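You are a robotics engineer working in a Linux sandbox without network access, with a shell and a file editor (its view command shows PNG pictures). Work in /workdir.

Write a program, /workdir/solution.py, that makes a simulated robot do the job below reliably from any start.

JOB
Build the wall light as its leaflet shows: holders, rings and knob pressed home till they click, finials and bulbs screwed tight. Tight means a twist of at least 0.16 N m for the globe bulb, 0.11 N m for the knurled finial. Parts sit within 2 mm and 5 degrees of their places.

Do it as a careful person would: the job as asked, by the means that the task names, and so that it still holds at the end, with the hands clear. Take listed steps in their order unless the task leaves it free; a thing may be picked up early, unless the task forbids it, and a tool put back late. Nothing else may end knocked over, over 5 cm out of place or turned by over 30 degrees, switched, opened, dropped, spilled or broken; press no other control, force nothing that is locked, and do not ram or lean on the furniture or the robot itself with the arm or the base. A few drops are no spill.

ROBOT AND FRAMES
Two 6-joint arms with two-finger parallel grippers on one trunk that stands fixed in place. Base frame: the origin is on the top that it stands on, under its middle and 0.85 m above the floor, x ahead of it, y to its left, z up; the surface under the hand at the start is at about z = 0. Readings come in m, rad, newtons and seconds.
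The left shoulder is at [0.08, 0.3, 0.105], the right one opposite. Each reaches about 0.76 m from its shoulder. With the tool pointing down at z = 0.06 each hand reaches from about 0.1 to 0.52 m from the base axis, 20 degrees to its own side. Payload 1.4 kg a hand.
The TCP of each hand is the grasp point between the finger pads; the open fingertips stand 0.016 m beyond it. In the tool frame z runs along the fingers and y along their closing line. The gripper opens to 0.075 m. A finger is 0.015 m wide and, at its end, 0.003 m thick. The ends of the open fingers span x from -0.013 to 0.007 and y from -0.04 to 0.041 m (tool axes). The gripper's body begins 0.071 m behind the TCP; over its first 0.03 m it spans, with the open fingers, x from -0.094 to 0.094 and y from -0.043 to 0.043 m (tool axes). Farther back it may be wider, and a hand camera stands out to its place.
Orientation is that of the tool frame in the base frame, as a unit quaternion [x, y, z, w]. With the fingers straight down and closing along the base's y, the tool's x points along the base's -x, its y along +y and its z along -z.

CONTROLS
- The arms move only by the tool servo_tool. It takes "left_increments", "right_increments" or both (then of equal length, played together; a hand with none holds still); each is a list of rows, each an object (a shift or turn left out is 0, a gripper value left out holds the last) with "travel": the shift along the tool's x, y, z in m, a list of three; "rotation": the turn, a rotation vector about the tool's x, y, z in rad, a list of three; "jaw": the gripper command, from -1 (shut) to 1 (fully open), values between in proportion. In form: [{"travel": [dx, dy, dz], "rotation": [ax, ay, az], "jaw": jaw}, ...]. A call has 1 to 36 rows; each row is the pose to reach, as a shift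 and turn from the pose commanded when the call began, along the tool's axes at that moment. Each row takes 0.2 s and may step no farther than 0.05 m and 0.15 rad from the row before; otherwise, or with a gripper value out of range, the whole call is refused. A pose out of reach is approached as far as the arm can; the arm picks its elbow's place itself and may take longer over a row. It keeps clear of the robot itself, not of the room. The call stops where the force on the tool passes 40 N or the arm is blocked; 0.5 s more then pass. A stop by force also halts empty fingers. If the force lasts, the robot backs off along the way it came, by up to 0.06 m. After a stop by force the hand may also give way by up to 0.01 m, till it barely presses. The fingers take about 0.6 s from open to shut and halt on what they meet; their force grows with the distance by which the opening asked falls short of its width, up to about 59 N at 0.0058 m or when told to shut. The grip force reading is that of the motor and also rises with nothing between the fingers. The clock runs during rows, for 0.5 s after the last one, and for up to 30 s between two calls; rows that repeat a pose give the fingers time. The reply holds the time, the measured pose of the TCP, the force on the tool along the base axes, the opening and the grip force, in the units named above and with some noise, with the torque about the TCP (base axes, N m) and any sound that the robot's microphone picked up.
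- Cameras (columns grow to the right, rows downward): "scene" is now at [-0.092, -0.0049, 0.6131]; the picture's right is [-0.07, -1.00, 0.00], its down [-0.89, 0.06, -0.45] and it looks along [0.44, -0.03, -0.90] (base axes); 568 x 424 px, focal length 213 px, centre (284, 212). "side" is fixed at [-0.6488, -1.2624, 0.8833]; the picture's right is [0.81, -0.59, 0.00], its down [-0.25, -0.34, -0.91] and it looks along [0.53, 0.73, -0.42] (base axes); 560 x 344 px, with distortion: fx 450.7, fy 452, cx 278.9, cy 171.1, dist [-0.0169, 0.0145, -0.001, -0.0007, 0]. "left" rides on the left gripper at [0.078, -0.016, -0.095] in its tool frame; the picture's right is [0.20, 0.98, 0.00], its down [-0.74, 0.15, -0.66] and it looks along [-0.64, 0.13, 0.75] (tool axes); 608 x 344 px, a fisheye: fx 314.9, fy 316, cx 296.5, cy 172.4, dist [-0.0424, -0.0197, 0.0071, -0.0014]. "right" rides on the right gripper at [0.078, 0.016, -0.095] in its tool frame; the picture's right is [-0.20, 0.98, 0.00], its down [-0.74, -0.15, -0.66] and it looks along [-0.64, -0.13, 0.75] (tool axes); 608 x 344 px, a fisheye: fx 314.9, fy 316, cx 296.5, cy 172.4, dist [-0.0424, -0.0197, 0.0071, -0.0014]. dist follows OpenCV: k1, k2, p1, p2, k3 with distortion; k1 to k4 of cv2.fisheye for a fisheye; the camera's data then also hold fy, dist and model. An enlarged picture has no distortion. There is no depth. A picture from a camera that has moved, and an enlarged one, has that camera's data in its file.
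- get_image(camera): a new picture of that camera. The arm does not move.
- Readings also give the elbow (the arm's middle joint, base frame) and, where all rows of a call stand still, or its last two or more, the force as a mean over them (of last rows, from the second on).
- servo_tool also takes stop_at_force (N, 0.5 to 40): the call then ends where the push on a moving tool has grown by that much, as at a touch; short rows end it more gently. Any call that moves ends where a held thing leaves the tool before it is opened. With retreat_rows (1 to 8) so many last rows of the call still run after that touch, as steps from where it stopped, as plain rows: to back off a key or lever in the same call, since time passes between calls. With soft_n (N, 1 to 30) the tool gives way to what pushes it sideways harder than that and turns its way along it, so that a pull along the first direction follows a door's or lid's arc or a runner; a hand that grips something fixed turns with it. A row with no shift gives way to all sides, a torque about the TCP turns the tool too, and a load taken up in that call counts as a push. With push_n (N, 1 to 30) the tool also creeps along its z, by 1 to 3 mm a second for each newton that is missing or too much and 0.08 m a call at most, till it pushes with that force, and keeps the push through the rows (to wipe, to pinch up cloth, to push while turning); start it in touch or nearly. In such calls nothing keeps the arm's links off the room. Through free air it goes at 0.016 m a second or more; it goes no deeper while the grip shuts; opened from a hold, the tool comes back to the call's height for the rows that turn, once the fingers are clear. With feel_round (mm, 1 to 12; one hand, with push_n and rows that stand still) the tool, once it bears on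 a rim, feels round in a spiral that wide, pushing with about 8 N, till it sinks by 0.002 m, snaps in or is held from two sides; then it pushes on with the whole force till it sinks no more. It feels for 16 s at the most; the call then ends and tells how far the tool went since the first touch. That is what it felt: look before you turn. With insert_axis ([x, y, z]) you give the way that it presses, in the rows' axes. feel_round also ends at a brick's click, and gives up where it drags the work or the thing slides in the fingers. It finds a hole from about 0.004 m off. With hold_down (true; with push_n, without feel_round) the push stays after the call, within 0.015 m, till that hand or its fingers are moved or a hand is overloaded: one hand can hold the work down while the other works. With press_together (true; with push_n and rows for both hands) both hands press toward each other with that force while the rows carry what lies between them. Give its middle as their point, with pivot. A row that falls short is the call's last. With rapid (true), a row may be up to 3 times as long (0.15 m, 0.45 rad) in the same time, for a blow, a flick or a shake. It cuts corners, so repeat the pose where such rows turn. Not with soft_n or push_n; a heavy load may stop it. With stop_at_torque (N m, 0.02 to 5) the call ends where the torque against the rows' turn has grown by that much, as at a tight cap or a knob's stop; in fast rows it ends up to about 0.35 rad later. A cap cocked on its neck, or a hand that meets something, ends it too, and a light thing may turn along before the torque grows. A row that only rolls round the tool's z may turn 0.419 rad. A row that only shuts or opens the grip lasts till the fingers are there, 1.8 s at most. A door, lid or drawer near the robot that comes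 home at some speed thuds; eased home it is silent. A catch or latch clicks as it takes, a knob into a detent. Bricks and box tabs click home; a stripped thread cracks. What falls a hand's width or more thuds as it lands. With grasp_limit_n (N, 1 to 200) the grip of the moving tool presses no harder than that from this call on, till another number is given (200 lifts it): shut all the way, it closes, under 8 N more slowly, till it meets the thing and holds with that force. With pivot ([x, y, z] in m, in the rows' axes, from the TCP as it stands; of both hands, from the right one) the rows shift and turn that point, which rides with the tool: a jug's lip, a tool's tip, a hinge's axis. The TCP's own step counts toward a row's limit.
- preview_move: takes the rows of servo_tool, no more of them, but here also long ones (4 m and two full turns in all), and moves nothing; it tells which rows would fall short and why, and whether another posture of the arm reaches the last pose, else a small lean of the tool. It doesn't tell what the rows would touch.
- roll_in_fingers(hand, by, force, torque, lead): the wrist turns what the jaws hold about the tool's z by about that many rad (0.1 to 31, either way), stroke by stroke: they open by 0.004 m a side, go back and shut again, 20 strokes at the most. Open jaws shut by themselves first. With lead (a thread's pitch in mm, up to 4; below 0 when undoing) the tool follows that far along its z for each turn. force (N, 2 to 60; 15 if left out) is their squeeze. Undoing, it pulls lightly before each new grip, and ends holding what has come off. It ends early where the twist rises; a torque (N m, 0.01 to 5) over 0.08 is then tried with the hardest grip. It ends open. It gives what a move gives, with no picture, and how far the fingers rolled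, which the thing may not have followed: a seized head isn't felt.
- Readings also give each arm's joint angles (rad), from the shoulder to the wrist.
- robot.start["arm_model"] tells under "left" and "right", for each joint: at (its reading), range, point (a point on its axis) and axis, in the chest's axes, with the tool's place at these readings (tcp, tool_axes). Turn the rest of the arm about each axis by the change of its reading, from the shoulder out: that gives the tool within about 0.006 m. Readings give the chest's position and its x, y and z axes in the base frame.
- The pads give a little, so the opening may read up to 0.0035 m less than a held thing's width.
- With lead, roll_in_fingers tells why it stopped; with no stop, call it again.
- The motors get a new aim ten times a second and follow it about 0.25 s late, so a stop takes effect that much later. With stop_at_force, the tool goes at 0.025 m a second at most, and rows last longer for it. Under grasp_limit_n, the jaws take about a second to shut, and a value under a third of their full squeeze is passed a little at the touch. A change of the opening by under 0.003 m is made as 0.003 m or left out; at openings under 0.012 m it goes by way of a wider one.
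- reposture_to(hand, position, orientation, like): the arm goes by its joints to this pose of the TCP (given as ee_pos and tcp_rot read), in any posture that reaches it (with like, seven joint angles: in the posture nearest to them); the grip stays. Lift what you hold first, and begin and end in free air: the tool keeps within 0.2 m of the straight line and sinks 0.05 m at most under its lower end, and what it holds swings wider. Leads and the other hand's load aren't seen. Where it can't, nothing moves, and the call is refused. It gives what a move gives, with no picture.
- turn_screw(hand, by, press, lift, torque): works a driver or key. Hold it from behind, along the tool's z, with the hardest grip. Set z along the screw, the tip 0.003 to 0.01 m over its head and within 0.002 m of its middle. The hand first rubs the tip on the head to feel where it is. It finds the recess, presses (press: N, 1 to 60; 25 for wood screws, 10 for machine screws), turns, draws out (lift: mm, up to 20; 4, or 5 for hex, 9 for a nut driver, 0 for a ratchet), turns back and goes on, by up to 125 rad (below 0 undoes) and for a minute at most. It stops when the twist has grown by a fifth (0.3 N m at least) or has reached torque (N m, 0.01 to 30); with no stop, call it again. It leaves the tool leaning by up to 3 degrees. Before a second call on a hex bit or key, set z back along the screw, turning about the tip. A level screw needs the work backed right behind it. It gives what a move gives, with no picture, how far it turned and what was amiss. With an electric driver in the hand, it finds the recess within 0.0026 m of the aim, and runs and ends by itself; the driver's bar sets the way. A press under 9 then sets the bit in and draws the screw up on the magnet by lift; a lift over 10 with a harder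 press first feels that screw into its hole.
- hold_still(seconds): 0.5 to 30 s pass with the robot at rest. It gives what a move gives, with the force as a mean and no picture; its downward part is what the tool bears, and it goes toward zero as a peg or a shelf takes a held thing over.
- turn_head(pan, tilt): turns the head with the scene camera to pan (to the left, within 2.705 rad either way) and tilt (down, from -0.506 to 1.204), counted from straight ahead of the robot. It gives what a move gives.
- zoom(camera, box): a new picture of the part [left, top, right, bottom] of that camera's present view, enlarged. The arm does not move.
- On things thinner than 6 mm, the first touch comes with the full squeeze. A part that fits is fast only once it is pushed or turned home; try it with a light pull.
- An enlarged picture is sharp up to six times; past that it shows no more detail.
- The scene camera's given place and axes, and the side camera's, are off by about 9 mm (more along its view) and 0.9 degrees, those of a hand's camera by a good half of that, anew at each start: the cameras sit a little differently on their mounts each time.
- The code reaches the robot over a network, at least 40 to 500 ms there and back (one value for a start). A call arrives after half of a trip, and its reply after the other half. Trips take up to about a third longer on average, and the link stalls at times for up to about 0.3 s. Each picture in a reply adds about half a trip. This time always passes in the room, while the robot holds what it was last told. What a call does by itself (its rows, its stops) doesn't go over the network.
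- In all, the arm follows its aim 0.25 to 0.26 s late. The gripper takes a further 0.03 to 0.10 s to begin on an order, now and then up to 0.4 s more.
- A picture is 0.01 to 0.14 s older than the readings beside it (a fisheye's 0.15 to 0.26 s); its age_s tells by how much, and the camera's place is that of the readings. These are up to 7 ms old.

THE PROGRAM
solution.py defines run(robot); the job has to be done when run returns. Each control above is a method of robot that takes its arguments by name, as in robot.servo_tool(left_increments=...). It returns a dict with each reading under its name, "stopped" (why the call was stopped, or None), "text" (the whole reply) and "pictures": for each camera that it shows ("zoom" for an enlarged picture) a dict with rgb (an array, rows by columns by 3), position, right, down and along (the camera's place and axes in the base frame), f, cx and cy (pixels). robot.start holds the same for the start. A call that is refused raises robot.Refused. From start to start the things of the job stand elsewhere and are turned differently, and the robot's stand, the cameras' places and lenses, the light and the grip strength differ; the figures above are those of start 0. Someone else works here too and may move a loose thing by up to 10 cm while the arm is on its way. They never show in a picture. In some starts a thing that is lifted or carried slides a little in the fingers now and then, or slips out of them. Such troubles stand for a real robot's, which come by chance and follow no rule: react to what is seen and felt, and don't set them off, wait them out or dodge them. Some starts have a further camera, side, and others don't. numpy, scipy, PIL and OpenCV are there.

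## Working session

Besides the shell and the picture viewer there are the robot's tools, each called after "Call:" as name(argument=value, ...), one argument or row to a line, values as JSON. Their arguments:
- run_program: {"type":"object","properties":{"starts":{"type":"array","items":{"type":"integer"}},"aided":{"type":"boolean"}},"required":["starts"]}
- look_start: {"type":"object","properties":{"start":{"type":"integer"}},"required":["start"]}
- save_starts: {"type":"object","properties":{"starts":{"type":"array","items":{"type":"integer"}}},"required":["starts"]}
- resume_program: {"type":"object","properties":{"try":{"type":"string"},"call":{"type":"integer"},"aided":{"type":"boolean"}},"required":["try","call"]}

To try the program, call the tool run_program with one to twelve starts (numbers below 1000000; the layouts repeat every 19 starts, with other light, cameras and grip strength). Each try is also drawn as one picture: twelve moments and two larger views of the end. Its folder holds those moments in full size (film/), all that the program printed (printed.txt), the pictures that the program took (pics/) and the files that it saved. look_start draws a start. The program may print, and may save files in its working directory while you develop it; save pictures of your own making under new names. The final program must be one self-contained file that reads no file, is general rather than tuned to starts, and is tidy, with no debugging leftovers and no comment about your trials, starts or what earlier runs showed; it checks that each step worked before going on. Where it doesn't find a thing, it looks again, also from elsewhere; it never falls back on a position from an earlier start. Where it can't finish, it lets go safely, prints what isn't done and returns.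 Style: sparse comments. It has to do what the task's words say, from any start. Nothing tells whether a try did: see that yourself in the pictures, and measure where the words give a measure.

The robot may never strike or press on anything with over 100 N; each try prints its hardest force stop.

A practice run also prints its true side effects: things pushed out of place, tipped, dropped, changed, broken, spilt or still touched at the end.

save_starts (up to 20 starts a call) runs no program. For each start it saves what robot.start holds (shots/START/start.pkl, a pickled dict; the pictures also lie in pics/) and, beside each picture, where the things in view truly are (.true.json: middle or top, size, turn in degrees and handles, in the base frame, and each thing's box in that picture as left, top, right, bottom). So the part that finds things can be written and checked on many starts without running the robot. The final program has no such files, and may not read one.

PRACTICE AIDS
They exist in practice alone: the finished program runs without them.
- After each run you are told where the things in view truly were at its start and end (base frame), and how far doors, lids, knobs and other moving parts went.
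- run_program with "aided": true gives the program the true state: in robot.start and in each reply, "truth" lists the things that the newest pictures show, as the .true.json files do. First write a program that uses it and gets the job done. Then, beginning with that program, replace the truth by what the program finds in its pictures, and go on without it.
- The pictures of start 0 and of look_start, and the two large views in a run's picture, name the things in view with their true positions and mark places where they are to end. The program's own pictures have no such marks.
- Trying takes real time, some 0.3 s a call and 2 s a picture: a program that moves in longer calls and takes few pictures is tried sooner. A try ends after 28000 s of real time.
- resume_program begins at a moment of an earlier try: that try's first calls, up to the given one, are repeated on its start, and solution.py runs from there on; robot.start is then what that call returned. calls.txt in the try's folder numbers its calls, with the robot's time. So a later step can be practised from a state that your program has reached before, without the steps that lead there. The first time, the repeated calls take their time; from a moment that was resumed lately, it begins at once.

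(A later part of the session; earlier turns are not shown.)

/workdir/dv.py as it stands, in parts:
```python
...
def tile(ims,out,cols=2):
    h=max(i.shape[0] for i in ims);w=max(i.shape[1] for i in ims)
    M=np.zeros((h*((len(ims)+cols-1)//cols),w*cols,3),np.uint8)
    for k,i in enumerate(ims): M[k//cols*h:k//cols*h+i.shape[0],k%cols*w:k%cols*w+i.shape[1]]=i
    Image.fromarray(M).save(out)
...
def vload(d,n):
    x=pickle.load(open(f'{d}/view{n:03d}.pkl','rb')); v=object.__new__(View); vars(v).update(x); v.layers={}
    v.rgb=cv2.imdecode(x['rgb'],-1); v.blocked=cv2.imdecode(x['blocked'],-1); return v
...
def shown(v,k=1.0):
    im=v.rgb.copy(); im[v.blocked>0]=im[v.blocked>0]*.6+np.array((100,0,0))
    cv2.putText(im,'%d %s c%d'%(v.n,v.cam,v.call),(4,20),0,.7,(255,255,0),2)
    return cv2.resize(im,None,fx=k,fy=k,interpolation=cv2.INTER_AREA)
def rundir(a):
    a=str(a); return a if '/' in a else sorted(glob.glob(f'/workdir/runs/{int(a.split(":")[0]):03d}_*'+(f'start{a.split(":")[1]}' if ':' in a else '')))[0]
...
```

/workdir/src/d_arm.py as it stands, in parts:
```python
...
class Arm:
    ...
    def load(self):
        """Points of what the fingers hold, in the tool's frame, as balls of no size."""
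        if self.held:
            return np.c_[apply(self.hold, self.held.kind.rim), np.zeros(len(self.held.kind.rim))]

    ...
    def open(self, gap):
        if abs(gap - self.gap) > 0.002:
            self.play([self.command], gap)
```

```bash
cd /workdir && sed -n 140,215p src/c_parts.py; cat dev_tail.py ex/full.py ex/r1.py mk.py t_ck.py
```

```text
    if not kind.tint:
        return 1.0
    centre = kind.centre(T)
    sight = unit(centre - view.T[:3, 3])
    flat = apply(T, kind.rim) - centre
    flat -= np.outer(flat @ sight, sight)
    ways = apply(along_axis(sight, 0), [heading(a) for a in np.arange(24) * math.pi / 12])
    halo = centre + ways * ((ways @ flat.T).max(1) + 0.004)[:, None]
    inside, outside = share(view, kind.tint, apply(T, kind.flesh)), share(view, kind.tint, halo)
    return min(1, 0.2 + 1.3 * inside) * min(1, 1.25 - outside)


def slide(view, shape, T, reach):
    """The best edge score of a shape near T, and the picture shift that gives it."""
    trace = Trace(view, shape, inv(view.T) @ T, clip=False)
    pick = np.linspace(0, len(trace.uv) - 1, 70).astype(int)
    ways = np.round(np.arctan2(trace.normal[pick, 1], trace.normal[pick, 0]) / (math.pi / 8)).astype(int) % 16
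    n = int(reach / 2) + 1
    total = np.zeros((2 * n + 1, 2 * n + 1), np.int32)
    for (u, v), way, cue in zip(((trace.uv[pick] + 1) / 2).astype(int) - n, ways, trace.cues[pick]):
        patch = view.response(cue, 2)[way, max(v, 0):max(0, v + 2 * n + 1), max(u, 0):max(0, u + 2 * n + 1)]
        total[max(-v, 0):max(-v, 0) + patch.shape[0], max(-u, 0):max(-u, 0) + patch.shape[1]] += patch
    v, u = np.unravel_index(cv2.blur(total, (2, 2)).argmax(), total.shape)
    return total[v, u] / (255 * len(pick)), 2 * vec(u - n - 0.5, v - n - 0.5)


def mouth_end(view, T):
    """1 where a holder's dark mouth is at the top of T, -1 where it is at the foot, 0 where no end is in sight."""
    for end, z in ((1, HOLDER.height - 0.001), (-1, 0.001)):
        face = apply(T, [EZ * z + 0.004 * heading(a) for a in range(6)])
        if end * T[:3, 2] @ unit(view.T[:3, 3] - face[0]) > 0.2 and view.usable(view.project(face)).all():
            shut = share(view, 'white', face) + share(view, 'wood', face) * (abs(T[2, 2]) < 0.9)
            return -end if shut > 0.5 else end
    return 0


def rest_fit(view, kind, T, side=0.002, cover=(), tries=300):
    """The fit of a part that rests near T, with a score that also counts its colour."""
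    lying = abs(T[2, 2]) < 0.9
    tilt = (0.15 if kind is BULB else 0.06) if lying else 0.05 if kind is BULB else 0.004
    turn = 0.15 if lying else 0.03 if kind is PLATE else 1e-4
    if kind is BULB and not lying:
        cover = [*cover, (CUP, inv(view.T) @ T)]
    fit = find(view, kind.shape, T, kind.spread(T, side, 0.0015, turn, tilt), cover, tries, best=2)
    end = mouth_end(view, fit.T) if fit and kind is HOLDER else 1
    if end < 0:
        T = fit.T @ shift(z=kind.height) @ pose(rot(EX * math.pi))
        fit = find(view, kind.shape, T, kind.spread(T, 0.001, 0.0015, turn / 5, tilt / 2), cover, 0)
    if fit:
        fit.sure = end != 0
        fit.kind, fit.score = kind, fit.quality * colour_score(view, kind, fit.T)
    return fit


def spot(view, kind, floor, allowed, taken, most=8):
    """Fits of the parts of a kind in a view; floor(xy) is the height they rest on, allowed(xy) where they may be."""
    px = view.f / norm(view.on_level(view.size / 2, 0.01) - view.T[:3, 3])
    k = max(1, int(px / 1250))
    small = view.layers.setdefault(k, view.reduced(k))
    grid = np.stack(np.meshgrid(*(np.arange(0, n, 4) for n in small.size)), -1)
    region = allowed(small.on_level(grid, min(kind.radius, kind.middle))[..., :2]) & (small.rays(grid) @ small.T[2, :3] < 0)
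    region = cv2.resize(region.astype(np.uint8), small.blocked.shape[::-1], interpolation=cv2.INTER_NEAREST)
    mask = (small.tint(kind.tint) * region * (small.blocked == 0)).astype(np.float32)
    for other, T in taken:
        cv2.fillConvexPoly(mask, silhouette(small, other, T), 0)
        cv2.polylines(mask, [silhouette(small, other, T)], True, 0, 5)
    size = px / k * max(kind.radius, 0.4 * kind.height if kind is not BULB else 0)
    turns = 8 if kind is KNOB else 16
    postures = [(t * RAD, n * 2 * math.pi / turns) for t in kind.lies for n in range(turns)]

    def placed(uv, tilt, yaw):
        height = kind.centre(kind.resting((0, 0), 0, tilt, yaw))[2]
        level = floor(small.on_level(uv, height + 0.003)[:2])
        return kind.resting(small.on_level(uv, height + level)[:2], level, tilt, yaw)

    found = []


# ---- development harness (not part of the final program)
import pickle, time, os, traceback, sys
np.set_printoptions(precision=2, suppress=True, linewidth=220)
_LOG = open('log.txt', 'w')
class _State: calls = 0; t = 0.0; views = 0; truth = None; cpu = time.process_time()
def log(*a): print('%4d %6.1f %5.1f' % (_State.calls, _State.t, time.process_time() - _State.cpu), *a, file=_LOG, flush=True)
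_PLAIN = ('time_s', 'left_', 'right_', 'chest ', 'head pan', 'left joints allow', 'right joints allow')
class _Robot:
    def __init__(s, robot): s._r = robot; s.start = robot.start; s.Refused = robot.Refused
    def __getattr__(s, name):
        f = getattr(s._r, name)
        def call(**k):
            _State.calls += 1
            r = f(**k)
            _State.t = r.get('time_s', _State.t); _State.last = r
            if r.get('truth'): _State.truth = r['truth']
            extra = [l[:300] for l in r.get('text', '').splitlines() if name not in ('zoom', 'get_image') and not l.startswith(_PLAIN)]
            if r.get('stopped') or extra: log('   *', name, r.get('stopped'), extra)
            return r
        return call
def _record(cls):
    plain = cls.look
    def look(self, *a, **k):
        v = plain(self, *a, **k); v.cam = getattr(self, 'name', 'scene'); v.n = _State.views; v.call = _State.calls
        v.truth = _State.last.get('truth'); v.opening = getattr(self, 'opening', None); v.eye = getattr(self, 'eye', None)
        _State.views += 1; _flush(); _PENDING.append(v)
        return v
    cls.look = look
_PENDING = []
def _flush():
    while _PENDING:
        v = _PENDING.pop(); d = {k: x for k, x in vars(v).items() if k != 'layers'}
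        d['rgb'] = cv2.imencode('.png', v.rgb)[1]; d['blocked'] = cv2.imencode('.png', v.blocked)[1]
        pickle.dump(d, open('view%03d.pkl' % v.n, 'wb'))
_record(Arm); _record(Bench)
_KINDS = {k.name: k for k in (PLATE, *ROUND_KINDS)}
_CLASSES = {c.__name__: c for c in list(globals().values()) if isinstance(c, type) and c.__module__ == Arm.__module__}
def _pack(o, memo):
    if id(o) in memo: return memo[id(o)]
    if isinstance(o, Kind): return ('#kind', o.name)
    if isinstance(o, _Robot): return ('#robot',)
    if isinstance(o, (View, Fit)): return None
    if type(o).__name__ in _CLASSES:
        d = memo[id(o)] = {'#class': type(o).__name__}
        d.update({k: _pack(v, memo) for k, v in vars(o).items()}); return d
    if isinstance(o, (list, tuple)): return type(o)(_pack(v, memo) for v in o)
    if isinstance(o, dict): return {k: _pack(v, memo) for k, v in o.items() if k not in ('rgb', 'truth')}
    return o
def _unpack(o, robot, memo):
    if id(o) in memo: return memo[id(o)]
    if isinstance(o, tuple) and o and isinstance(o[0], str) and o[0][0] == '#': return robot if o[0] == '#robot' else _KINDS[o[1]]
    if isinstance(o, dict) and '#class' in o:
        name = o['#class']; cls = _CLASSES.get('Job', _CLASSES[name]) if name in ('Surveyor', 'Handler', 'Job') else _CLASSES[name]
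        x = memo[id(o)] = object.__new__(cls)
        vars(x).update({k: _unpack(v, robot, memo) for k, v in o.items() if k != '#class'}); return x
    if isinstance(o, (list, tuple)): return type(o)(_unpack(v, robot, memo) for v in o)
    if isinstance(o, dict): return {k: _unpack(v, robot, memo) for k, v in o.items()}
    return o
def checkpoint(job, name):
    _flush(); pickle.dump((_State.calls, _pack(job, {})), open('ck_%s.pkl' % name, 'wb')); log('== checkpoint', name, 'call', _State.calls)
def restore(robot, path):
    _State.calls, data = pickle.load(open(path, 'rb')); job = _unpack(data, robot, {}); _State.last = robot.start
    _State.views = 500; job.__class__ = Job
    for a in job.arms: a.refused = getattr(a, 'refused', [])
    job.busy = getattr(job, 'busy', job.arms[0])
    for k, v in dict(least=0.001, lost_at=None).items(): vars(job).setdefault(k, v)
    for t in job.bench.things:
        for k, v in dict(strikes=0, turned=0.0).items(): vars(t).setdefault(k, v)
    return job
def show_things(bench):
    for t in sorted(bench.things, key=lambda t: t.kind.name):
        log('   ', t.kind.name, (t.centre * 1e3).round(1), 'axis', t.T[:3, 2].round(2), 'score %.2f sharp %.0f' % (t.score, t.sharpness), 'fitted' * t.fitted)
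def run(robot):
    cv2.setNumThreads(1)
    robot = _Robot(robot)
    try:
        develop(robot)
    except Exception:
        log(traceback.format_exc()); print(traceback.format_exc()[-600:])
    finally:
        _flush(); log('end')
def go_on(job):
    try:
        if not job.bench.surveyed:
            job.survey(); show_things(job.bench); checkpoint(job, 'survey')
        for step in STEPS:
            for k, at in enumerate(step.places):
                if not any(t.fitted and t.kind is step.kind and abs(t.place[0, 3] - at[0]) < 0.01 for t in job.bench.things):
                    job.fit(step, at); checkpoint(job, step.kind.name + str(k))
    except Trouble as e:
        log('TROUBLE', e); print(e); show_things(job.bench)
    left = job.finish(); print('left:', left); log('left:', left)
    job.bench.look(job.bench.board[:3, 3] + (0, 0, 0.05), 0.15)
def develop(robot):
    go_on(Job(robot))
def develop(robot):
    job = restore(robot, '/workdir/runs/025_start11/ck_ring2.pkl')
    for t in job.bench.things:
        if t.fitted and t.kind is RING: t.place[2, 3] = 0.059
    job.bench.move_board(job.bench.board); show_things(job.bench)
    go_on(job)
# python3 mk.py experiment.py : builds solution.py = sources + dev harness + experiment
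import glob,sys
s=''.join(open(f).read() for f in sorted(glob.glob('/workdir/src/[a-z]_*.py')))
s=s.replace('import collections\n',"import os\nos.environ['OMP_NUM_THREADS']=os.environ['OPENBLAS_NUM_THREADS']='1'\nimport collections\n",1)
s+=open('/workdir/dev_tail.py').read()+open(sys.argv[1]).read()
compile(s,'solution.py','exec'); open('/workdir/solution.py','w').write(s)
exec(open('/workdir/dv.py').read())
_src=open('/workdir/dev_tail.py').read()
import types
class _Robot: pass
_KINDS = {k.name: k for k in (PLATE, *ROUND_KINDS)}
_CLASSES = {c.__name__: c for c in list(globals().values()) if isinstance(c, type) and c.__module__ == Arm.__module__}
exec(_src[_src.index('def _unpack'):_src.index('def checkpoint')])
def ck(run,name):
    return _unpack(pickle.load(open(rundir(run)+f'/ck_{name}.pkl','rb'))[1],None,{})
```

```bash
cd /workdir && cat lg.py dv.py vw.py sub.py; for s in 25 26 27 28; do echo "=== $s"; python3 lg.py 31:$s -b | cut -c1-200 | tail -42; done
```

```text
# python3 lg.py run:start [from_call [to_call]] [-a] : condensed log
import sys,glob,re
a=[x for x in sys.argv[1:] if x[0]!='-']; r,s=a[0].split(':')
d=sorted(glob.glob(f'/workdir/runs/{int(r):03d}_start{s}'))[0]
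lo=int(a[1]) if len(a)>1 else 0; hi=int(a[2]) if len(a)>2 else 10**9
skip=() if '-a' in sys.argv else ('sight ','fingers','model ','stroke','at part None','gripped','checkpoint','press ','lower ','heard: snap','board 0','board [','place 0','probe','torque grew','set down','held ')
if '-b' in sys.argv: skip+=('refind','sweep','score')
for l in open(d+'/log.txt'):
    m=re.match(r'\s*(\d+)\s+([\d.]+)\s+([\d.]+) (.*)',l)
    if not m:
        if 'Error' in l or 'File' in l: print(l[:150].rstrip())
        continue
    if lo<=int(m[1])<=hi and not any(k in m[4] for k in skip):
        t=re.sub(r'np.float64\(([^)]*)\)',r'\1',m[4]); t=re.sub(r'(\d+\.\d{3})\d+',r'\1',t); t=re.sub(r' +',' ',t).replace('[ ','[').replace(' ]',']')
        print(m[1],t[:150])
# offline helpers
import glob,pickle,sys,os,time
for _f in sorted(glob.glob('/workdir/src/[a-z]_*.py')): exec(open(_f).read())
from PIL import Image
np.set_printoptions(precision=4,suppress=True,linewidth=200)
def recs(d,tag=None):
    out=[pickle.load(open(f,'rb')) for f in sorted(glob.glob(d+'/rec*.pkl'))]
    return [p for p in out if tag is None or p['tag']==tag]
def draw(view,shape,C,k=2,img=None,col=(0,255,255)):
    im=cv2.resize(view.rgb,None,fx=k,fy=k,interpolation=cv2.INTER_CUBIC) if img is None else img
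    for u in Trace(view,shape,C).uv: cv2.circle(im,tuple(np.round(((u+.5)*k-.5)*8).astype(int)),7,col,-1,cv2.LINE_AA,3)
    return im
def tile(ims,out,cols=2):
    h=max(i.shape[0] for i in ims);w=max(i.shape[1] for i in ims)
    M=np.zeros((h*((len(ims)+cols-1)//cols),w*cols,3),np.uint8)
    for k,i in enumerate(ims): M[k//cols*h:k//cols*h+i.shape[0],k%cols*w:k%cols*w+i.shape[1]]=i
    Image.fromarray(M).save(out)
def gn(view,shape,C,sched=(10,6,4,3,2,2),prior=None):
    for reach in sched:
        tr=Trace(view,shape,C); o,g=tr.search(reach); J=tr.slopes(C); w0=np.clip(g/0.1,0,1)*(g>0.03); d=np.zeros(6)
        for it in range(4):
            w=w0/(1+((o-J@d)/(reach*0.35))**2)
            d=np.linalg.solve(J.T@(J*w[:,None])+np.diag([1e3]*3+[30]*3),J.T@(w*o))
        C=C@twist(d)
    return C,np.mean((np.abs(o-J@d)<1)&(g>0.03))
import json
def truth_of(s):
    th={}
    for f in glob.glob(f'/workdir/shots/{s%19}/pics/*.true.json'):
        for t in json.load(open(f))['things']: th[(t['name'],tuple(t['centre']))]=t
    return list(th.values())
def log(*a): pass
def vload(d,n):
    x=pickle.load(open(f'{d}/view{n:03d}.pkl','rb')); v=object.__new__(View); vars(v).update(x); v.layers={}
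    v.rgb=cv2.imdecode(x['rgb'],-1); v.blocked=cv2.imdecode(x['blocked'],-1); return v
def vall(d): return [vload(d,int(f[-7:-4])) for f in sorted(glob.glob(d+'/view*.pkl'))]
def shown(v,k=1.0):
    im=v.rgb.copy(); im[v.blocked>0]=im[v.blocked>0]*.6+np.array((100,0,0))
    cv2.putText(im,'%d %s c%d'%(v.n,v.cam,v.call),(4,20),0,.7,(255,255,0),2)
    return cv2.resize(im,None,fx=k,fy=k,interpolation=cv2.INTER_AREA)
def rundir(a):
    a=str(a); return a if '/' in a else sorted(glob.glob(f'/workdir/runs/{int(a.split(":")[0]):03d}_*'+(f'start{a.split(":")[1]}' if ':' in a else '')))[0]
def marks(view,shape,C,cover=None,k=1.5):
    im=cv2.resize(view.rgb,None,fx=k,fy=k,interpolation=cv2.INTER_CUBIC); tr=Trace(view,shape,C,cover); o,g=tr.search(2)
    for u,ok in zip(tr.uv,(abs(o)<1.2)&(g>.05)): cv2.circle(im,tuple(np.round(((u+.5)*k-.5)*8).astype(int)),11,(0,255,0) if ok else (255,0,255),-1,cv2.LINE_AA,3)
    return im
# python3 vw.py run[:start] cols scale n1 n2 a-b ... -> tmp/a.png
exec(open('/workdir/dv.py').read())
d=rundir(sys.argv[1]); ns=[]
for a in sys.argv[4:]:
    ns+=list(range(int(a.split('-')[0]),int(a.split('-')[1])+1)) if '-' in a else [int(a)]
tile([shown(vload(d,n),float(sys.argv[3])) for n in ns if os.path.exists(f'{d}/view{n:03d}.pkl')],'/workdir/tmp/a.png',int(sys.argv[2]))
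def sub(f,a,b):
    f='/workdir/src/'+{'a':'a_geom','b':'b_vision','c':'c_parts','d':'d_arm','e':'e_space','f':'f_bench','g':'g_survey','h':'h_handler','i':'i_job'}[f]+'.py' if len(f)==1 else f
    s=open(f).read(); assert s.count(a)==1,(f,s.count(a),a); open(f,'w').write(s.replace(a,b))
=== 25
80 plan holder left cost 2.68 [107.22 487.03 15.96] lean -54 1.33 0.031 0.95 0.041 [120. 563.39 0.]
100 plan holder left direct cost 0.06 [120.78 562.86 25.3] lean 0 0.01 0.041 0.05 0.041 [213.27 295.99 22.2]
120 DONE holder (-0.08, 0.013) 0.001
120 plan holder left cost 1.13 [153.14 646.64 16.72] lean -42 0.60 0.041 0.46 0.041 [160. 583.39 0.]
122 plan holder left cost 0.27 [151.46 646.44 14.57] lean 90 0.11 0.041 0.00 0.041 [152.98 559.09 12.5]
136 plan holder left cost 0.17 [160.1 585.18 12.5] lean 90 0.00 0.041 0.00 0.041 [152.98 559.09 12.5]
152 plan holder left cost 0.17 [161.24 585.65 12.5] lean 90 0.00 0.041 0.00 0.041 [152.98 559.09 12.5]
170 plan holder left cost 0.17 [160.44 584.64 12.5] lean 90 0.00 0.041 0.00 0.041 [152.98 559.09 12.5]
185 plan holder left cost 0.17 [159.95 585.9 12.5] lean 90 0.00 0.041 0.00 0.041 [152.98 559.09 12.5]
201 plan holder left cost 0.17 [160.29 585.69 12.5] lean 90 0.00 0.041 0.00 0.041 [152.98 559.09 12.5]
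216 plan holder left cost 0.17 [160.25 585.15 12.5] lean 90 0.00 0.041 0.00 0.041 [152.98 559.09 12.5]
231 plan holder left cost 0.17 [159.68 583.71 12.5] lean 90 0.00 0.041 0.00 0.041 [152.98 559.09 12.5]
246 plan holder left cost 0.17 [160.59 584.33 12.5] lean 90 0.00 0.041 0.00 0.041 [152.98 559.09 12.5]
261 plan holder left cost 0.17 [159.47 582.84 12.5] lean 90 0.00 0.041 0.00 0.041 [152.98 559.09 12.5]
278 plan holder left cost 0.17 [160.34 585.42 12.5] lean 90 0.00 0.041 0.00 0.041 [152.98 559.09 12.5]
294 plan holder left cost 0.17 [159.95 583.5 12.5] lean 90 0.00 0.041 0.00 0.041 [152.98 559.09 12.5]
310 plan holder left cost 0.17 [160.84 586.53 12.5] lean 90 0.00 0.041 0.00 0.041 [152.98 559.09 12.5]
326 plan holder left cost 0.17 [160.26 584.34 12.5] lean 90 0.00 0.041 0.00 0.041 [152.98 559.09 12.5]
328 plan holder left direct cost 1.94 [159.74 583.91 14.64] lean -54 0.31 0.041 0.69 0.041 [292.32 306.95 22.2]
355 FAILED holder (0.0, 0.013) 0.001
355 retake left [292.88 307.56 49.06]
357 plan holder left cost 0.38 [170.84 714.68 14.8] lean 90 0.22 0.035 0.00 0.041 [152.98 559.09 12.5]
375 plan holder left cost 0.17 [160.51 583.83 12.5] lean 90 0.00 0.041 0.00 0.041 [152.98 559.09 12.5]
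391 plan holder left cost 0.17 [160.23 585.99 12.5] lean 90 0.00 0.041 0.00 0.041 [152.98 559.09 12.5]
406 plan holder left cost 0.17 [159.74 584.37 12.5] lean 90 0.00 0.041 0.00 0.041 [152.98 559.09 12.5]
420 plan holder left cost 0.17 [159.83 584.13 12.5] lean 90 0.00 0.041 0.00 0.041 [152.98 559.09 12.5]
435 plan holder left cost 0.17 [159.6 583.77 12.5] lean 90 0.00 0.041 0.00 0.041 [152.98 559.09 12.5]
449 plan holder left cost 0.17 [159.87 584.34 12.5] lean 90 0.00 0.041 0.00 0.041 [152.98 559.09 12.5]
465 plan holder left cost 0.17 [159.79 584.31 12.5] lean 90 0.00 0.041 0.00 0.041 [152.98 559.09 12.5]
480 plan holder left cost 0.17 [159.74 584.08 12.5] lean 90 0.00 0.041 0.00 0.041 [152.98 559.09 12.5]
496 plan holder left cost 0.17 [159.82 585.7 12.5] lean 90 0.00 0.041 0.00 0.041 [152.98 559.09 12.5]
510 plan holder left cost 0.17 [159.58 583.11 12.5] lean 90 0.00 0.041 0.00 0.041 [152.98 559.09 12.5]
525 plan holder left cost 0.17 [159.84 584.59 12.5] lean 90 0.00 0.041 0.00 0.041 [152.98 559.09 12.5]
540 plan holder left cost 0.17 [160.25 585.73 12.5] lean 90 0.00 0.041 0.00 0.041 [152.98 559.09 12.5]
554 plan holder left cost 0.17 [159.45 583.8 12.5] lean 90 0.00 0.041 0.00 0.041 [152.98 559.09 12.5]
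569 plan holder left cost 0.17 [160.69 585.93 12.5] lean 90 0.00 0.041 0.00 0.041 [152.98 559.09 12.5]
583 plan holder left cost 0.17 [160.35 584.69 12.5] lean 90 0.00 0.041 0.00 0.041 [152.98 559.09 12.5]
600 TROUBLE the holder will not come to hand
601 left: ['2 x holder', '1 x plate', '2 x finial', '3 x rosette', '3 x shade', '3 x ring', '3 x bulb', '1 x knob']
602 end
=== 26
109 plan holder left cost 1.29 [130.83 599.86 14.55] lean -48 0.48 0.041 0.57 0.041 [140. 578.98 0.]
128 plan holder left direct cost 0.02 [140.05 578.41 25.3] lean 0 0.01 0.041 0.01 0.041 [390.33 317.76 22.2]
151 DONE holder (-0.08, 0.013) 0.001
151 plan holder left cost 0.18 [231.85 546.64 20.5] lean 90 0.02 0.041 0.01 0.041 [152.11 554.95 12.5]
153 plan holder left cost 1.08 [124.65 466.94 15.03] lean 54 0.36 0.041 0.63 0.041 [140. 578.98 0.]
155 plan holder left cost 1.51 [123.34 466.21 14.01] lean 60 0.30 0.041 0.75 0.041 [340. 418.98 0.]
172 plan holder left direct cost 0.00 [343.91 420.67 25.3] lean 0 0.00 0.041 0.00 0.041 [323.84 273.85 22.2]
198 DONE holder (0.0, 0.013) -0.000
198 plan holder left cost 1.43 [230.04 547.66 18.43] lean -42 0.88 0.031 0.48 0.041 [160. 578.98 0.]
202 plan holder left cost 1.29 [230.9 547.04 20.77] lean -48 0.47 0.041 0.58 0.041 [160. 578.98 0.]
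221 plan holder left direct cost 0.10 [159.76 577.85 25.3] lean 0 0.00 0.041 0.00 0.041 [257.65 229.51 22.2]
244 DONE holder (0.08, 0.013) 0.001
244 plan plate left direct cost 0.35 [412.9 589.76 12.2] lean 6 0.08 0.072 0.16 0.066 [323.93 273.96 28.]
297 DONE plate (0.0, 0.013) 0.000
297 plan finial left cost 0.20 [278.84 690.28 13.42] lean 90 0.03 0.034 0.02 0.034 [152.25 555.36 6.96]
316 plan finial left cost 0.17 [160.42 579.77 9.57] lean 84 0.01 0.034 0.01 0.034 [152.25 555.36 6.96]
331 plan finial left cost 0.17 [159.91 578.6 9.57] lean 84 0.01 0.034 0.01 0.034 [152.25 555.36 6.96]
346 plan finial left cost 0.17 [160.25 579.04 9.57] lean 84 0.01 0.034 0.01 0.034 [152.25 555.36 6.96]
361 plan finial left cost 0.17 [159.79 578.89 9.57] lean 84 0.01 0.034 0.01 0.034 [152.25 555.36 6.96]
374 plan finial left direct cost 3.57 [262.12 618.43 11.91] lean 54 1.52 0.024 0.68 0.034 [359.36 295.69 44.]
467 DONE finial (-0.04, 0.013) -0.000
467 plan finial left cost 0.17 [160.22 579.48 9.57] lean 84 0.01 0.034 0.01 0.034 [152.25 555.36 6.96]
484 plan finial left cost 0.17 [160.03 579.08 9.57] lean 84 0.01 0.034 0.01 0.034 [152.25 555.36 6.96]
500 plan finial left cost 0.17 [159.94 580.19 9.57] lean 84 0.01 0.034 0.01 0.034 [152.25 555.36 6.96]
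515 plan finial left cost 0.17 [159.86 579.29 9.57] lean 84 0.01 0.034 0.01 0.034 [152.25 555.36 6.96]
531 plan finial left cost 0.17 [160.38 578.99 9.57] lean 84 0.01 0.034 0.01 0.034 [152.25 555.36 6.96]
547 plan finial left cost 0.17 [160.26 580.83 9.57] lean 84 0.01 0.034 0.01 0.034 [152.25 555.36 6.96]
562 plan finial left cost 0.17 [160.02 579.36 9.57] lean 84 0.01 0.034 0.01 0.034 [152.25 555.36 6.96]
578 plan finial left cost 0.17 [160.45 580.52 9.57] lean 84 0.01 0.034 0.01 0.034 [152.25 555.36 6.96]
593 plan finial left cost 0.17 [160.02 579.15 9.57] lean 84 0.01 0.034 0.01 0.034 [152.25 555.36 6.96]
610 plan finial left cost 0.17 [160.21 580.32 9.57] lean 84 0.01 0.034 0.01 0.034 [152.25 555.36 6.96]
625 plan finial left cost 0.17 [160.09 580. 9.57] lean 84 0.01 0.034 0.01 0.034 [152.25 555.36 6.96]
639 plan finial left cost 0.17 [159.59 579.3 9.57] lean 84 0.01 0.034 0.01 0.034 [152.25 555.36 6.96]
654 plan finial left cost 0.17 [160. 578.73 9.57] lean 84 0.01 0.034 0.01 0.034 [152.25 555.36 6.96]
668 plan finial left cost 0.17 [160.28 579.84 9.57] lean 84 0.01 0.034 0.01 0.034 [152.25 555.36 6.96]
685 plan finial left cost 0.17 [159.64 580.66 9.57] lean 84 0.01 0.034 0.01 0.034 [152.25 555.36 6.96]
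700 plan finial left cost 0.17 [160.15 580.53 9.57] lean 84 0.01 0.034 0.01 0.034 [152.25 555.36 6.96]
714 TROUBLE the finial will not come to hand
715 left: ['1 x finial', '3 x rosette', '3 x shade', '3 x ring', '3 x bulb', '1 x knob']
716 end
=== 27
83 plan holder left cost 2.19 [226.84 551.72 19.63] lean 60 0.87 0.041 0.91 0.041 [340. 401.54 0.]
102 plan holder left direct cost 0.01 [339.67 401.09 25.3] lean 0 0.01 0.041 0.01 0.041 [304.5 238.72 22.2]
122 DONE holder (-0.08, 0.013) 0.001
122 plan holder left cost 2.17 [91.74 465.06 15.56] lean -54 1.07 0.041 0.71 0.041 [240. 541.54 5.]
126 plan holder left cost 1.79 [161.33 482.91 13.25] lean 60 0.52 0.041 0.77 0.041 [240. 541.54 5.]
143 plan holder left direct cost 0.01 [240.9 543.39 30.3] lean 0 0.01 0.041 0.00 0.041 [260.08 304.94 22.2]
168 DONE holder (0.0, 0.013) 0.001
168 plan holder left cost 1.13 [61.09 616.71 12.6] lean -42 0.59 0.041 0.47 0.041 [100. 601.54 0.]
174 plan holder left cost 1.11 [62.18 616.61 15.89] lean -42 0.56 0.041 0.47 0.041 [100. 601.54 0.]
187 plan holder left cost 1.13 [61.09 616.73 12.59] lean -42 0.59 0.041 0.47 0.041 [100. 601.54 0.]
193 plan holder left cost 0.19 [62.1 615.66 14.98] lean 90 0.03 0.041 0.00 0.041 [97.11 576.4 12.5]
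195 plan holder left cost 1.13 [61.51 615.85 13.12] lean -42 0.59 0.041 0.47 0.041 [100. 601.54 0.]
199 plan holder left cost 1.10 [62.14 617.52 14.42] lean -42 0.56 0.041 0.47 0.041 [100. 601.54 0.]
205 plan holder left cost 1.15 [60.36 616.05 10.22] lean -48 0.47 0.041 0.60 0.041 [100. 601.54 0.]
223 plan holder left direct cost 0.10 [99.45 602.13 25.3] lean 0 0.01 0.041 0.01 0.041 [215.91 372.03 22.2]
245 DONE holder (0.08, 0.013) 0.001
245 plan plate left direct cost 0.47 [411.47 522.62 14.22] lean 0 0.09 0.072 0.22 0.072 [260.41 305.49 28.]
247 plan plate left direct cost 1.05 [409.91 681.71 13.37] lean 18 0.15 0.072 0.44 0.072 [260.41 305.49 28.]
251 plan plate left direct cost 0.62 [411.55 601.45 14.51] lean 6 0.09 0.072 0.28 0.072 [260.41 305.49 28.]
312 DONE plate (0.0, 0.013) 0.001
312 plan finial left cost 1.01 [352.88 667.92 14.55] lean -42 0.41 0.034 0.47 0.034 [100. 601.54 0.]
331 plan finial left direct cost 0.08 [100.27 600.73 25.] lean 0 0.01 0.034 0.07 0.034 [283.07 271.91 44.]
475 DONE finial (-0.04, 0.013) -0.001
475 plan finial left cost 0.21 [362.87 591.22 13.66] lean 84 0.06 0.034 0.00 0.034 [316.44 393.58 6.96]
494 plan finial left cost 0.15 [339.82 401.08 9.57] lean 84 0.00 0.034 0.00 0.034 [316.44 393.58 6.96]
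511 plan finial left cost 0.15 [339.49 401. 9.57] lean 84 0.00 0.034 0.00 0.034 [316.44 393.58 6.96]
526 plan finial left cost 0.15 [339.64 401.37 9.57] lean 84 0.00 0.034 0.00 0.034 [316.44 393.58 6.96]
542 plan finial left cost 0.15 [341.96 402.12 9.57] lean 84 0.00 0.034 0.00 0.034 [316.44 393.58 6.96]
559 plan finial left cost 0.15 [340.04 402. 9.57] lean 84 0.00 0.034 0.00 0.034 [316.44 393.58 6.96]
574 plan finial left cost 0.15 [339.39 401.46 9.57] lean 84 0.00 0.034 0.00 0.034 [316.44 393.58 6.96]
590 plan finial left cost 0.15 [340.36 401.4 9.57] lean 84 0.00 0.034 0.00 0.034 [316.44 393.58 6.96]
610 plan finial left cost 0.15 [341.51 402.22 9.57] lean 84 0.00 0.034 0.00 0.034 [316.44 393.58 6.96]
625 plan finial left cost 0.15 [339.75 401.58 9.57] lean 84 0.00 0.034 0.00 0.034 [316.44 393.58 6.96]
640 plan finial left cost 0.15 [339.43 401.8 9.57] lean 84 0.00 0.034 0.00 0.034 [316.44 393.58 6.96]
655 plan finial left cost 0.15 [340.03 401.97 9.57] lean 84 0.00 0.034 0.00 0.034 [316.44 393.58 6.96]
670 plan finial left cost 0.15 [339.79 401.79 9.57] lean 84 0.00 0.034 0.00 0.034 [316.44 393.58 6.96]
685 plan finial left cost 0.15 [339.84 401.15 9.57] lean 84 0.00 0.034 0.00 0.034 [316.44 393.58 6.96]
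700 plan finial left cost 0.15 [339.27 401.64 9.57] lean 84 0.00 0.034 0.00 0.034 [316.44 393.58 6.96]
715 plan finial left cost 0.15 [340.47 401.28 9.57] lean 84 0.00 0.034 0.00 0.034 [316.44 393.58 6.96]
730 TROUBLE the finial will not come to hand
731 left: ['1 x finial', '3 x rosette', '3 x shade', '3 x ring', '3 x bulb', '1 x knob']
732 end
=== 28
240 plan holder left cost 1.23 [77.03 484.07 11.93] lean 60 0.34 0.041 0.79 0.041 [100. 596.3 0.]
242 plan holder left cost 1.82 [77.66 482.79 14.22] lean -48 0.84 0.041 0.60 0.041 [100. 596.3 0.]
246 plan holder left cost 1.83 [77.62 483.21 14.35] lean -48 0.84 0.041 0.60 0.041 [100. 596.3 0.]
252 plan holder left cost 1.73 [77.75 483.82 14.52] lean -48 0.90 0.035 0.60 0.041 [100. 596.3 0.]
258 plan holder left cost 2.03 [77.7 482.85 14.] lean -54 0.90 0.041 0.73 0.041 [100. 596.3 0.]
276 plan holder left direct cost 0.01 [99.5 596.12 25.3] lean 0 0.01 0.041 0.01 0.041 [378.31 234.68 22.2]
299 DONE holder (0.08, 0.013) 0.000
299 plan plate left direct cost 0.42 [401.58 495.35 15.41] lean 0 0.10 0.072 0.32 0.066 [299.28 217.8 28.]
324 DONE plate (0.0, 0.013) 0.001
324 plan finial left direct cost 0.05 [347.86 449.79 27.9] lean 0 0.01 0.034 0.04 0.034 [260.48 209.48 44.]
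385 DONE finial (-0.04, 0.013) -0.000
385 plan finial left cost 1.63 [335.52 591.17 12.55] lean -42 0.74 0.034 0.47 0.034 [160. 576.3 0.]
404 plan finial left direct cost 0.20 [160.68 577.09 25.] lean 0 0.01 0.034 0.02 0.034 [338.98 227.13 44.]
475 DONE finial (0.04, 0.013) 0.000
475 plan rosette left direct cost 0.07 [300.57 566.65 10.14] lean 0 0.00 0.060 0.07 0.060 [221.31 201.49 44.]
479 plan rosette left direct cost 0.07 [359.92 583.05 10.11] lean 0 0.01 0.060 0.07 0.060 [221.31 201.49 44.]
505 DONE rosette (-0.08, 0.013) 0.000
505 plan rosette left direct cost 0.04 [292.13 486.12 10.21] lean 0 0.01 0.060 0.03 0.060 [300.13 218.51 44.]
525 DONE rosette (0.0, 0.013) 3.332e-05
525 plan rosette left direct cost 0.01 [299.37 410.42 10.23] lean 0 0.01 0.060 0.01 0.060 [378.04 233.85 44.]
544 DONE rosette (0.08, 0.013) 0.000
544 plan shade left direct cost 0.03 [231.37 -18.17 11.54] lean 0 0.01 0.074 0.02 0.074 [220.59 201.34 56.]
569 DONE shade (-0.08, 0.013) 0.000
569 plan shade left direct cost 0.24 [231.45 -106.46 10.79] lean 0 0.11 0.074 0.01 0.074 [299.65 218.91 56.]
587 DONE shade (0.0, 0.013) 0.000
587 plan shade left direct cost 0.47 [230.71 -194.43 11.24] lean 18 0.08 0.074 0.08 0.074 [378.01 234.73 56.]
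614 DONE shade (0.08, 0.013) 0.001
614 plan ring left direct cost 0.97 [294.98 5.33 12.78] lean 0 0.01 0.050 0.66 0.050 [222.26 201.22 59.]
639 DONE ring (-0.08, 0.013) 0.000
639 plan ring left direct cost 1.40 [323.22 -120.08 13.15] lean -6 0.45 0.050 0.54 0.050 [299.64 218.63 59.]
667 DONE ring (0.0, 0.013) 0.000
667 plan ring left direct cost 1.60 [310.03 -178.01 13.01] lean 24 0.14 0.050 1.05 0.040 [378.87 233.84 59.]
690 DONE ring (0.08, 0.013) 0.000
690 plan bulb left direct cost 0.70 [388.68 -102.51 54.54] lean 24 0.15 0.064 0.13 0.064 [222.3 201.02 55.]
740 DONE bulb (-0.08, 0.013) 0.000
740 plan bulb left direct cost 1.24 [388.36 -186.45 54.35] lean 36 0.32 0.064 0.29 0.064 [300.12 217.79 55.]
794 DONE bulb (0.0, 0.013) 0.000
794 no plan bulb [array([445. , 133.29, 23.46])]
796 no plan bulb [array([445.11, 133.15, 23.36])]
847 TROUBLE no bulb is to be found
848 left: ['1 x bulb', '1 x knob']
849 end
```

```bash
cd /workdir && python3 lg.py 31:25 326 360 -a | cut -c1-170; echo; python3 lg.py 31:24 -b | cut -c1-150 | head -40
```

```text
326 plan holder left cost 0.17 [160.26 584.34 12.5] lean 90 0.00 0.041 0.00 0.041 [152.98 559.09 12.5]
328 refind holder [0.74] [-0.52 -0.43 2.14] [-0.27 -0.96 -0.02] True
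328 plan holder left direct cost 1.94 [159.74 583.91 14.64] lean -54 0.31 0.041 0.69 0.041 [292.32 306.95 22.2]
330 refind holder [0.77] [1.78 1.21 0.36] [-0.27 -0.96 -0.] True
336 at part None [-0.18 -0.01 -0.26] [-1.1 -0.5 1.4]
337 gripped 0.023 31.0 [0.33 -0. -0.35]
340 held holder 0.57 49 [0.23 0.09 0.09 -0.63 -9.18 -0.87]
341 board 0.82 493 [-0.24 0.63 0.13 4.06 8.93 -3.29]
344 probe [0.08 0.26 12.21] [0.98 1.52 -0.47] 9.799 [0.7 0.6 3.]
346 press 6 [0.06 0.15 -0.94] [-0.5 -0.1 6.1] 0.023
347 press 12 [0.57 1.98 -2.57] [0.2 -2.1 10.2] 0.023
348 press 18 [0.57 1.79 -3.38] [-3.1 -2. 15.3] 0.023
349 press 24 [1.35 2.6 -4.12] [-1.7 -1.3 19.1] 0.023
350 press 29 [1.24 2.94 -5.11] [-2. -0.5 26.5] 0.023
351 press 33 [1.54 2.95 -5.78] [-0.4 -1.2 29.1] 0.023
355 board 0.83 522 [-0.01 0.3 0.37 3.85 7.83 -0.08]
355 place 0.62 87 [1.23 0.61 1.56 -7.09 3.96 -0.]
355 FAILED holder (0.0, 0.013) 0.001
355 retake left [292.88 307.56 49.06]
357 refind holder [0.69] [-0.12 -1.8 0.55] [-0. 0. -1.] True
357 plan holder left cost 0.38 [170.84 714.68 14.8] lean 90 0.22 0.035 0.00 0.041 [152.98 559.09 12.5]
359 refind holder [1.0, 1.0] [-1.62 1.39 -1.22] [-0.04 1. -0.01] True

84 plan holder left cost 2.07 [88.86 524.91 13.94] lean 60 1.17 0.031 0.80 0.041 [160. 567.67 0.]
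102 plan holder left direct cost 0.01 [160.72 571.68 25.3] lean 0 0.00 0.041 0.01 0.041 [367.86 275.19 22.2]
123 DONE holder (-0.08, 0.013) 0.000
123 plan holder left cost 0.56 [129.63 389.59 14.05] lean 90 0.40 0.041 0.01 0.041 [205.54 88.43 12.5]
126  * servo_tool None ["left hand out of reach, approached as far as the arm can: row 11 (row 11: the arm would meet the robot's body; short by 0.005
127 plan holder left cost 1.40 [149.38 494.47 14.15] lean 60 0.31 0.041 0.84 0.041 [160. 547.67 0.]
143 plan holder left direct cost 0.02 [161.45 551.29 25.3] lean 0 0.01 0.041 0.01 0.041 [357.34 196.36 22.2]
166 DONE holder (0.0, 0.013) 0.000
166 plan holder left cost 1.68 [128.07 388.23 14.86] lean 54 0.79 0.031 0.65 0.041 [160. 547.67 0.]
169  * servo_tool None ["left hand out of reach, approached as far as the arm can: row 20 (row 20: the arm would meet the robot's body; short by 0.007
170 plan holder left cost 1.91 [128.29 388.67 14.84] lean 60 0.87 0.031 0.78 0.041 [160. 547.67 0.]
173  * servo_tool None ["left hand out of reach, approached as far as the arm can: row 12 (row 12: the arm would meet the robot's body; short by 0.007
174 plan holder left cost 0.53 [127.91 388.22 14.97] lean 90 0.37 0.041 0.01 0.041 [150.42 524.25 12.5]
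177  * servo_tool None ["left hand out of reach, approached as far as the arm can: row 13 (row 13: the arm would meet the robot's body; short by 0.007
178 plan holder left cost 0.71 [128.23 387.96 14.93] lean 78 0.54 0.035 0.04 0.041 [150.42 524.25 12.5]
180 plan holder left cost 3.40 [127.69 388.66 15.22] lean -54 2.23 0.031 0.77 0.041 [160. 547.67 0.]
182 plan holder left cost 0.72 [128.08 388.76 14.94] lean 78 0.40 0.041 0.04 0.041 [150.42 524.25 12.5]
185  * servo_tool None ["left hand out of reach, approached as far as the arm can: row 22 (row 22: the arm would meet the robot's body; short by 0.01 
186 plan holder left cost 0.73 [128.27 388.75 15.05] lean 78 0.26 0.035 0.04 0.041 [150.42 524.25 12.5]
189  * servo_tool None ["left hand out of reach, approached as far as the arm can: row 12 (row 12: the arm would meet the robot's body; short by 0.006
190 plan holder left cost 2.92 [127.92 388.08 14.69] lean 60 1.73 0.031 0.79 0.041 [160. 547.67 0.]
192 plan holder left cost 3.49 [127.99 388.59 15.11] lean -54 2.32 0.031 0.77 0.041 [160. 547.67 0.]
194 plan holder left cost 1.24 [128.24 388.58 15.08] lean 90 0.77 0.041 0.01 0.041 [150.42 524.25 12.5]
199  * servo_tool None ["left hand out of reach, approached as far as the arm can: row 2 (row 2: the arm would meet the robot's body; short by 0.007 m
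201 at part out of reach [-0.24 -0.84 23.91] [0.7 2.3 -0.2]
202 plan holder left cost 3.25 [128.58 388.29 14.21] lean 60 1.76 0.031 0.79 0.041 [160. 547.67 0.]
221 plan holder left direct cost 0.32 [161.59 550.63 25.3] lean 0 0.01 0.041 0.01 0.041 [347.53 116.22 22.2]
243 DONE holder (0.08, 0.013) 0.001
243 plan plate left direct cost 0.25 [408.8 487.7 13.06] lean 0 0.12 0.072 0.13 0.072 [357.62 195.61 28.]
271 DONE plate (0.0, 0.013) 0.000
271 plan finial left direct cost 0.07 [355.03 520.03 29.27] lean 0 0.01 0.034 0.06 0.034 [363.18 235.44 44.]
337 DONE finial (-0.04, 0.013) -0.000
337 plan finial left cost 0.18 [372.91 528.29 15.63] lean 84 0.03 0.034 0.01 0.034 [150.59 524.65 6.96]
339 plan finial left cost 0.96 [254.36 459.68 13.35] lean -36 0.53 0.034 0.37 0.034 [160. 547.67 0.]
358 plan finial left direct cost 0.10 [161.11 546.98 25.] lean 0 0.01 0.034 0.09 0.034 [352.38 156.49 44.]
423 DONE finial (0.04, 0.013) -0.000
423 plan rosette left direct cost 0.07 [306.58 403.04 10.51] lean 0 0.01 0.060 0.06 0.060 [368.22 275.17 44.]
445 DONE rosette (-0.08, 0.013) -0.000
445 plan rosette left direct cost 0.14 [274.61 573.3 10.59] lean 0 0.01 0.060 0.13 0.060 [357.73 196.05 44.]
468 DONE rosette (0.0, 0.013) 2.125e-05
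```

```bash
cd /workdir && cat > t_v2.py <<'E'
exec(open('/workdir/dv.py').read())
d=rundir(sys.argv[1]); lo,hi=int(sys.argv[2]),int(sys.argv[3])
cols=int(sys.argv[4]) if len(sys.argv)>4 else 4; k=float(sys.argv[5]) if len(sys.argv)>5 else .5
ims=[]
for f in sorted(glob.glob(d+'/view*.pkl')):
    x=pickle.load(open(f,'rb'))
    if lo<=x['call']<=hi: ims.append(shown(vload(d,x['n']),k))
tile(ims,'/workdir/tmp/a.png',cols); print(len(ims))
E
python3 t_v2.py 31:25 305 359 4 .55; sed -n 1,110p src/b_vision.py
```

```text
10


# ------------------------------------------------------------------ vision

GREY, BLUE, GREEN, RED = vec(.33, .34, .33), vec(0, 0, 1), vec(0, 1, 0), vec(1, 0, 0)
WARM, ORANGE, ANY = vec(.6, .4, -1), vec(1, -.4, -.6), vec(0, 0, 0)
WOOD = vec(205, 166, 108)
AROUND = np.array([unit(v) for v in itertools.product((-1, 0, 1), repeat=3) if any(v)])


def camera_pose(picture):
    u, _, v = np.linalg.svd(np.c_[picture['right'], picture['down'], picture['along']])
    return pose(u @ v, picture['position'])


class View:
    """A pinhole picture; T is the best guess of the camera's pose."""

    def __init__(self, picture):
        self.rgb = picture['rgb']
        self.f, self.centre = picture['f'], vec(picture['cx'] - 0.5, picture['cy'] - 0.5)
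        self.T = self.told = camera_pose(picture)
        self.size = vec(self.rgb.shape[1], self.rgb.shape[0])
        self.blocked = np.zeros(self.rgb.shape[:2], np.uint8)
        self.layers, self.cov, self.wood = {}, np.zeros((6, 6)), WOOD

    def reduced(self, k):
        small = copy.copy(self)
        small.size, small.f, small.centre, small.layers = self.size // k, self.f / k, (self.centre + 0.5) / k - 0.5, {}
        w, h = small.size.astype(int)
        small.rgb = cv2.resize(self.rgb[:h * k, :w * k], (w, h), interpolation=cv2.INTER_AREA)
        small.blocked = self.blocked[k // 2::k, k // 2::k][:h, :w].copy()
        return small

    def wood_colour(self):
        """The colour of the bench top as this camera shows it."""
        uv = self.project([(x, y, 0) for x in np.arange(0.02, 0.44, 0.008) for y in np.arange(-0.5, 0.7, 0.008)])
        colours = sample(self.rgb, uv[self.usable(uv)][None])[0].astype(float)
        t = np.log(colours + 8)
        colours = colours[(t[:, 1] - t[:, 2] > 0.25) & (t[:, 0] - t[:, 1] > 0.06) & (t[:, 1] > 4.5)]
        return np.median(colours[colours[:, 1] >= np.median(colours[:, 1])], 0) if len(colours) > 100 else None

    def tint(self, name):
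        """Which pixels have this colour, judged against the wood."""
        if name not in self.layers:
            rgb = cv2.GaussianBlur(self.rgb.astype(np.float32), (0, 0), 0.9) * (WOOD / self.wood).astype(np.float32)
            t = np.log(rgb + 8) - np.log(WOOD + 8).astype(np.float32)
            red, yellow, light = t[..., 0] - t[..., 1], t[..., 1] - t[..., 2], t[..., 1]
            shade = np.minimum(light, 0)
            redder, yellower = red + 0.3 * shade, yellow + 0.4 * shade
            green = (red < -0.29) & (yellow > -0.37) & (yellow < 0.1) & (light > -1.3)
            brass = ((yellower > 0.17) & (redder < 0.16 + 0.3 * yellower)) | ((yellow > 0.12) & (red < -0.08)) | (yellow > 0.5)
            self.layers.update(
                green=green, white=(yellow < -0.18) & (red > -0.29) & (light > -0.4),
                black=(light < -1.05) | ((light < -0.3) & (yellow < -0.27) & (red > -0.29)),
                shiny=brass | (cv2.GaussianBlur(self.rgb[..., 1], (3, 3), 0) > 243),
                amber=(redder > 0.07) & (yellower > 0.03) & (light > -0.9),
                wood=(abs(redder + 0.02) < 0.11) & (yellower < 0.17) & (yellower > -0.2) & (light > -0.9))
        return self.layers[name]

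    def doubt(self, T, spread):
        """The twists by which a thing at T may seem off: its own spread and the camera's."""
        A = adjoint(inv(T))
        return np.linalg.cholesky(A @ self.cov @ A.T + spread @ spread.T + 1e-12 * np.eye(6))

    def tone(self, blur=0.8):
        if blur not in self.layers:
            self.layers[blur] = cv2.GaussianBlur(np.log(self.rgb.astype(np.float32) + 25), (0, 0), blur)
        return self.layers[blur]

    def response(self, cue, slack):
        """For 16 directions: is there an edge of this cue within slack pixels? At half size."""
        key = tuple(cue), slack
        if key not in self.layers:
            gx, gy = (cv2.Sobel(self.tone(), cv2.CV_32F, *d, scale=0.25) for d in ((1, 0), (0, 1)))
            if cue.any():
                gx, gy = gx @ cue.astype(np.float32), gy @ cue.astype(np.float32)
            else:
                k = (gx * gx + gy * gy).argmax(2)[..., None]
                gx, gy = np.take_along_axis(gx, k, 2)[..., 0], np.take_along_axis(gy, k, 2)[..., 0]
            size, way = cv2.cartToPolar(gx, gy)
            size = np.clip((size - 0.04) / 0.16, 0, 1) * (self.blocked == 0)
            disc = cv2.getStructuringElement(cv2.MORPH_ELLIPSE, (2 * slack + 1,) * 2)
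            maps = []
            for k in range(16):
                agree = np.cos(way - np.float32(k * math.pi / 8))
                m = (255 * size * np.clip(((agree if cue.any() else abs(agree)) - 0.85) / 0.1, 0, 1)).astype(np.uint8)
                maps.append(cv2.blur(cv2.dilate(m, disc), (slack | 1,) * 2)[::2, ::2])
            self.layers[key] = np.array(maps)
        return self.layers[key]

    def pixels(self, points):
        points = np.asarray(points)
        return self.f * points[..., :2] / np.maximum(points[..., 2:], 1e-4) + self.centre

    def project(self, points):
        return self.pixels(apply(inv(self.T), points))

    def rays(self, uv):
        xy = (np.asarray(uv, float) - self.centre) / self.f
        return np.concatenate([xy, np.ones(xy.shape[:-1] + (1,))], -1)

    def on_level(self, uv, z):
        d = self.rays(uv) @ self.T[:3, :3].T
        return self.T[:3, 3] + d * ((z - self.T[2, 3]) / d[..., 2:])

    def block(self, points, radius=0.0):
        """Masks the hull of balls round these points."""
        p = (apply(inv(self.T), points)[:, None] + radius * AROUND).reshape(-1, 3)
        p = p[p[:, 2] > 0.01]
```

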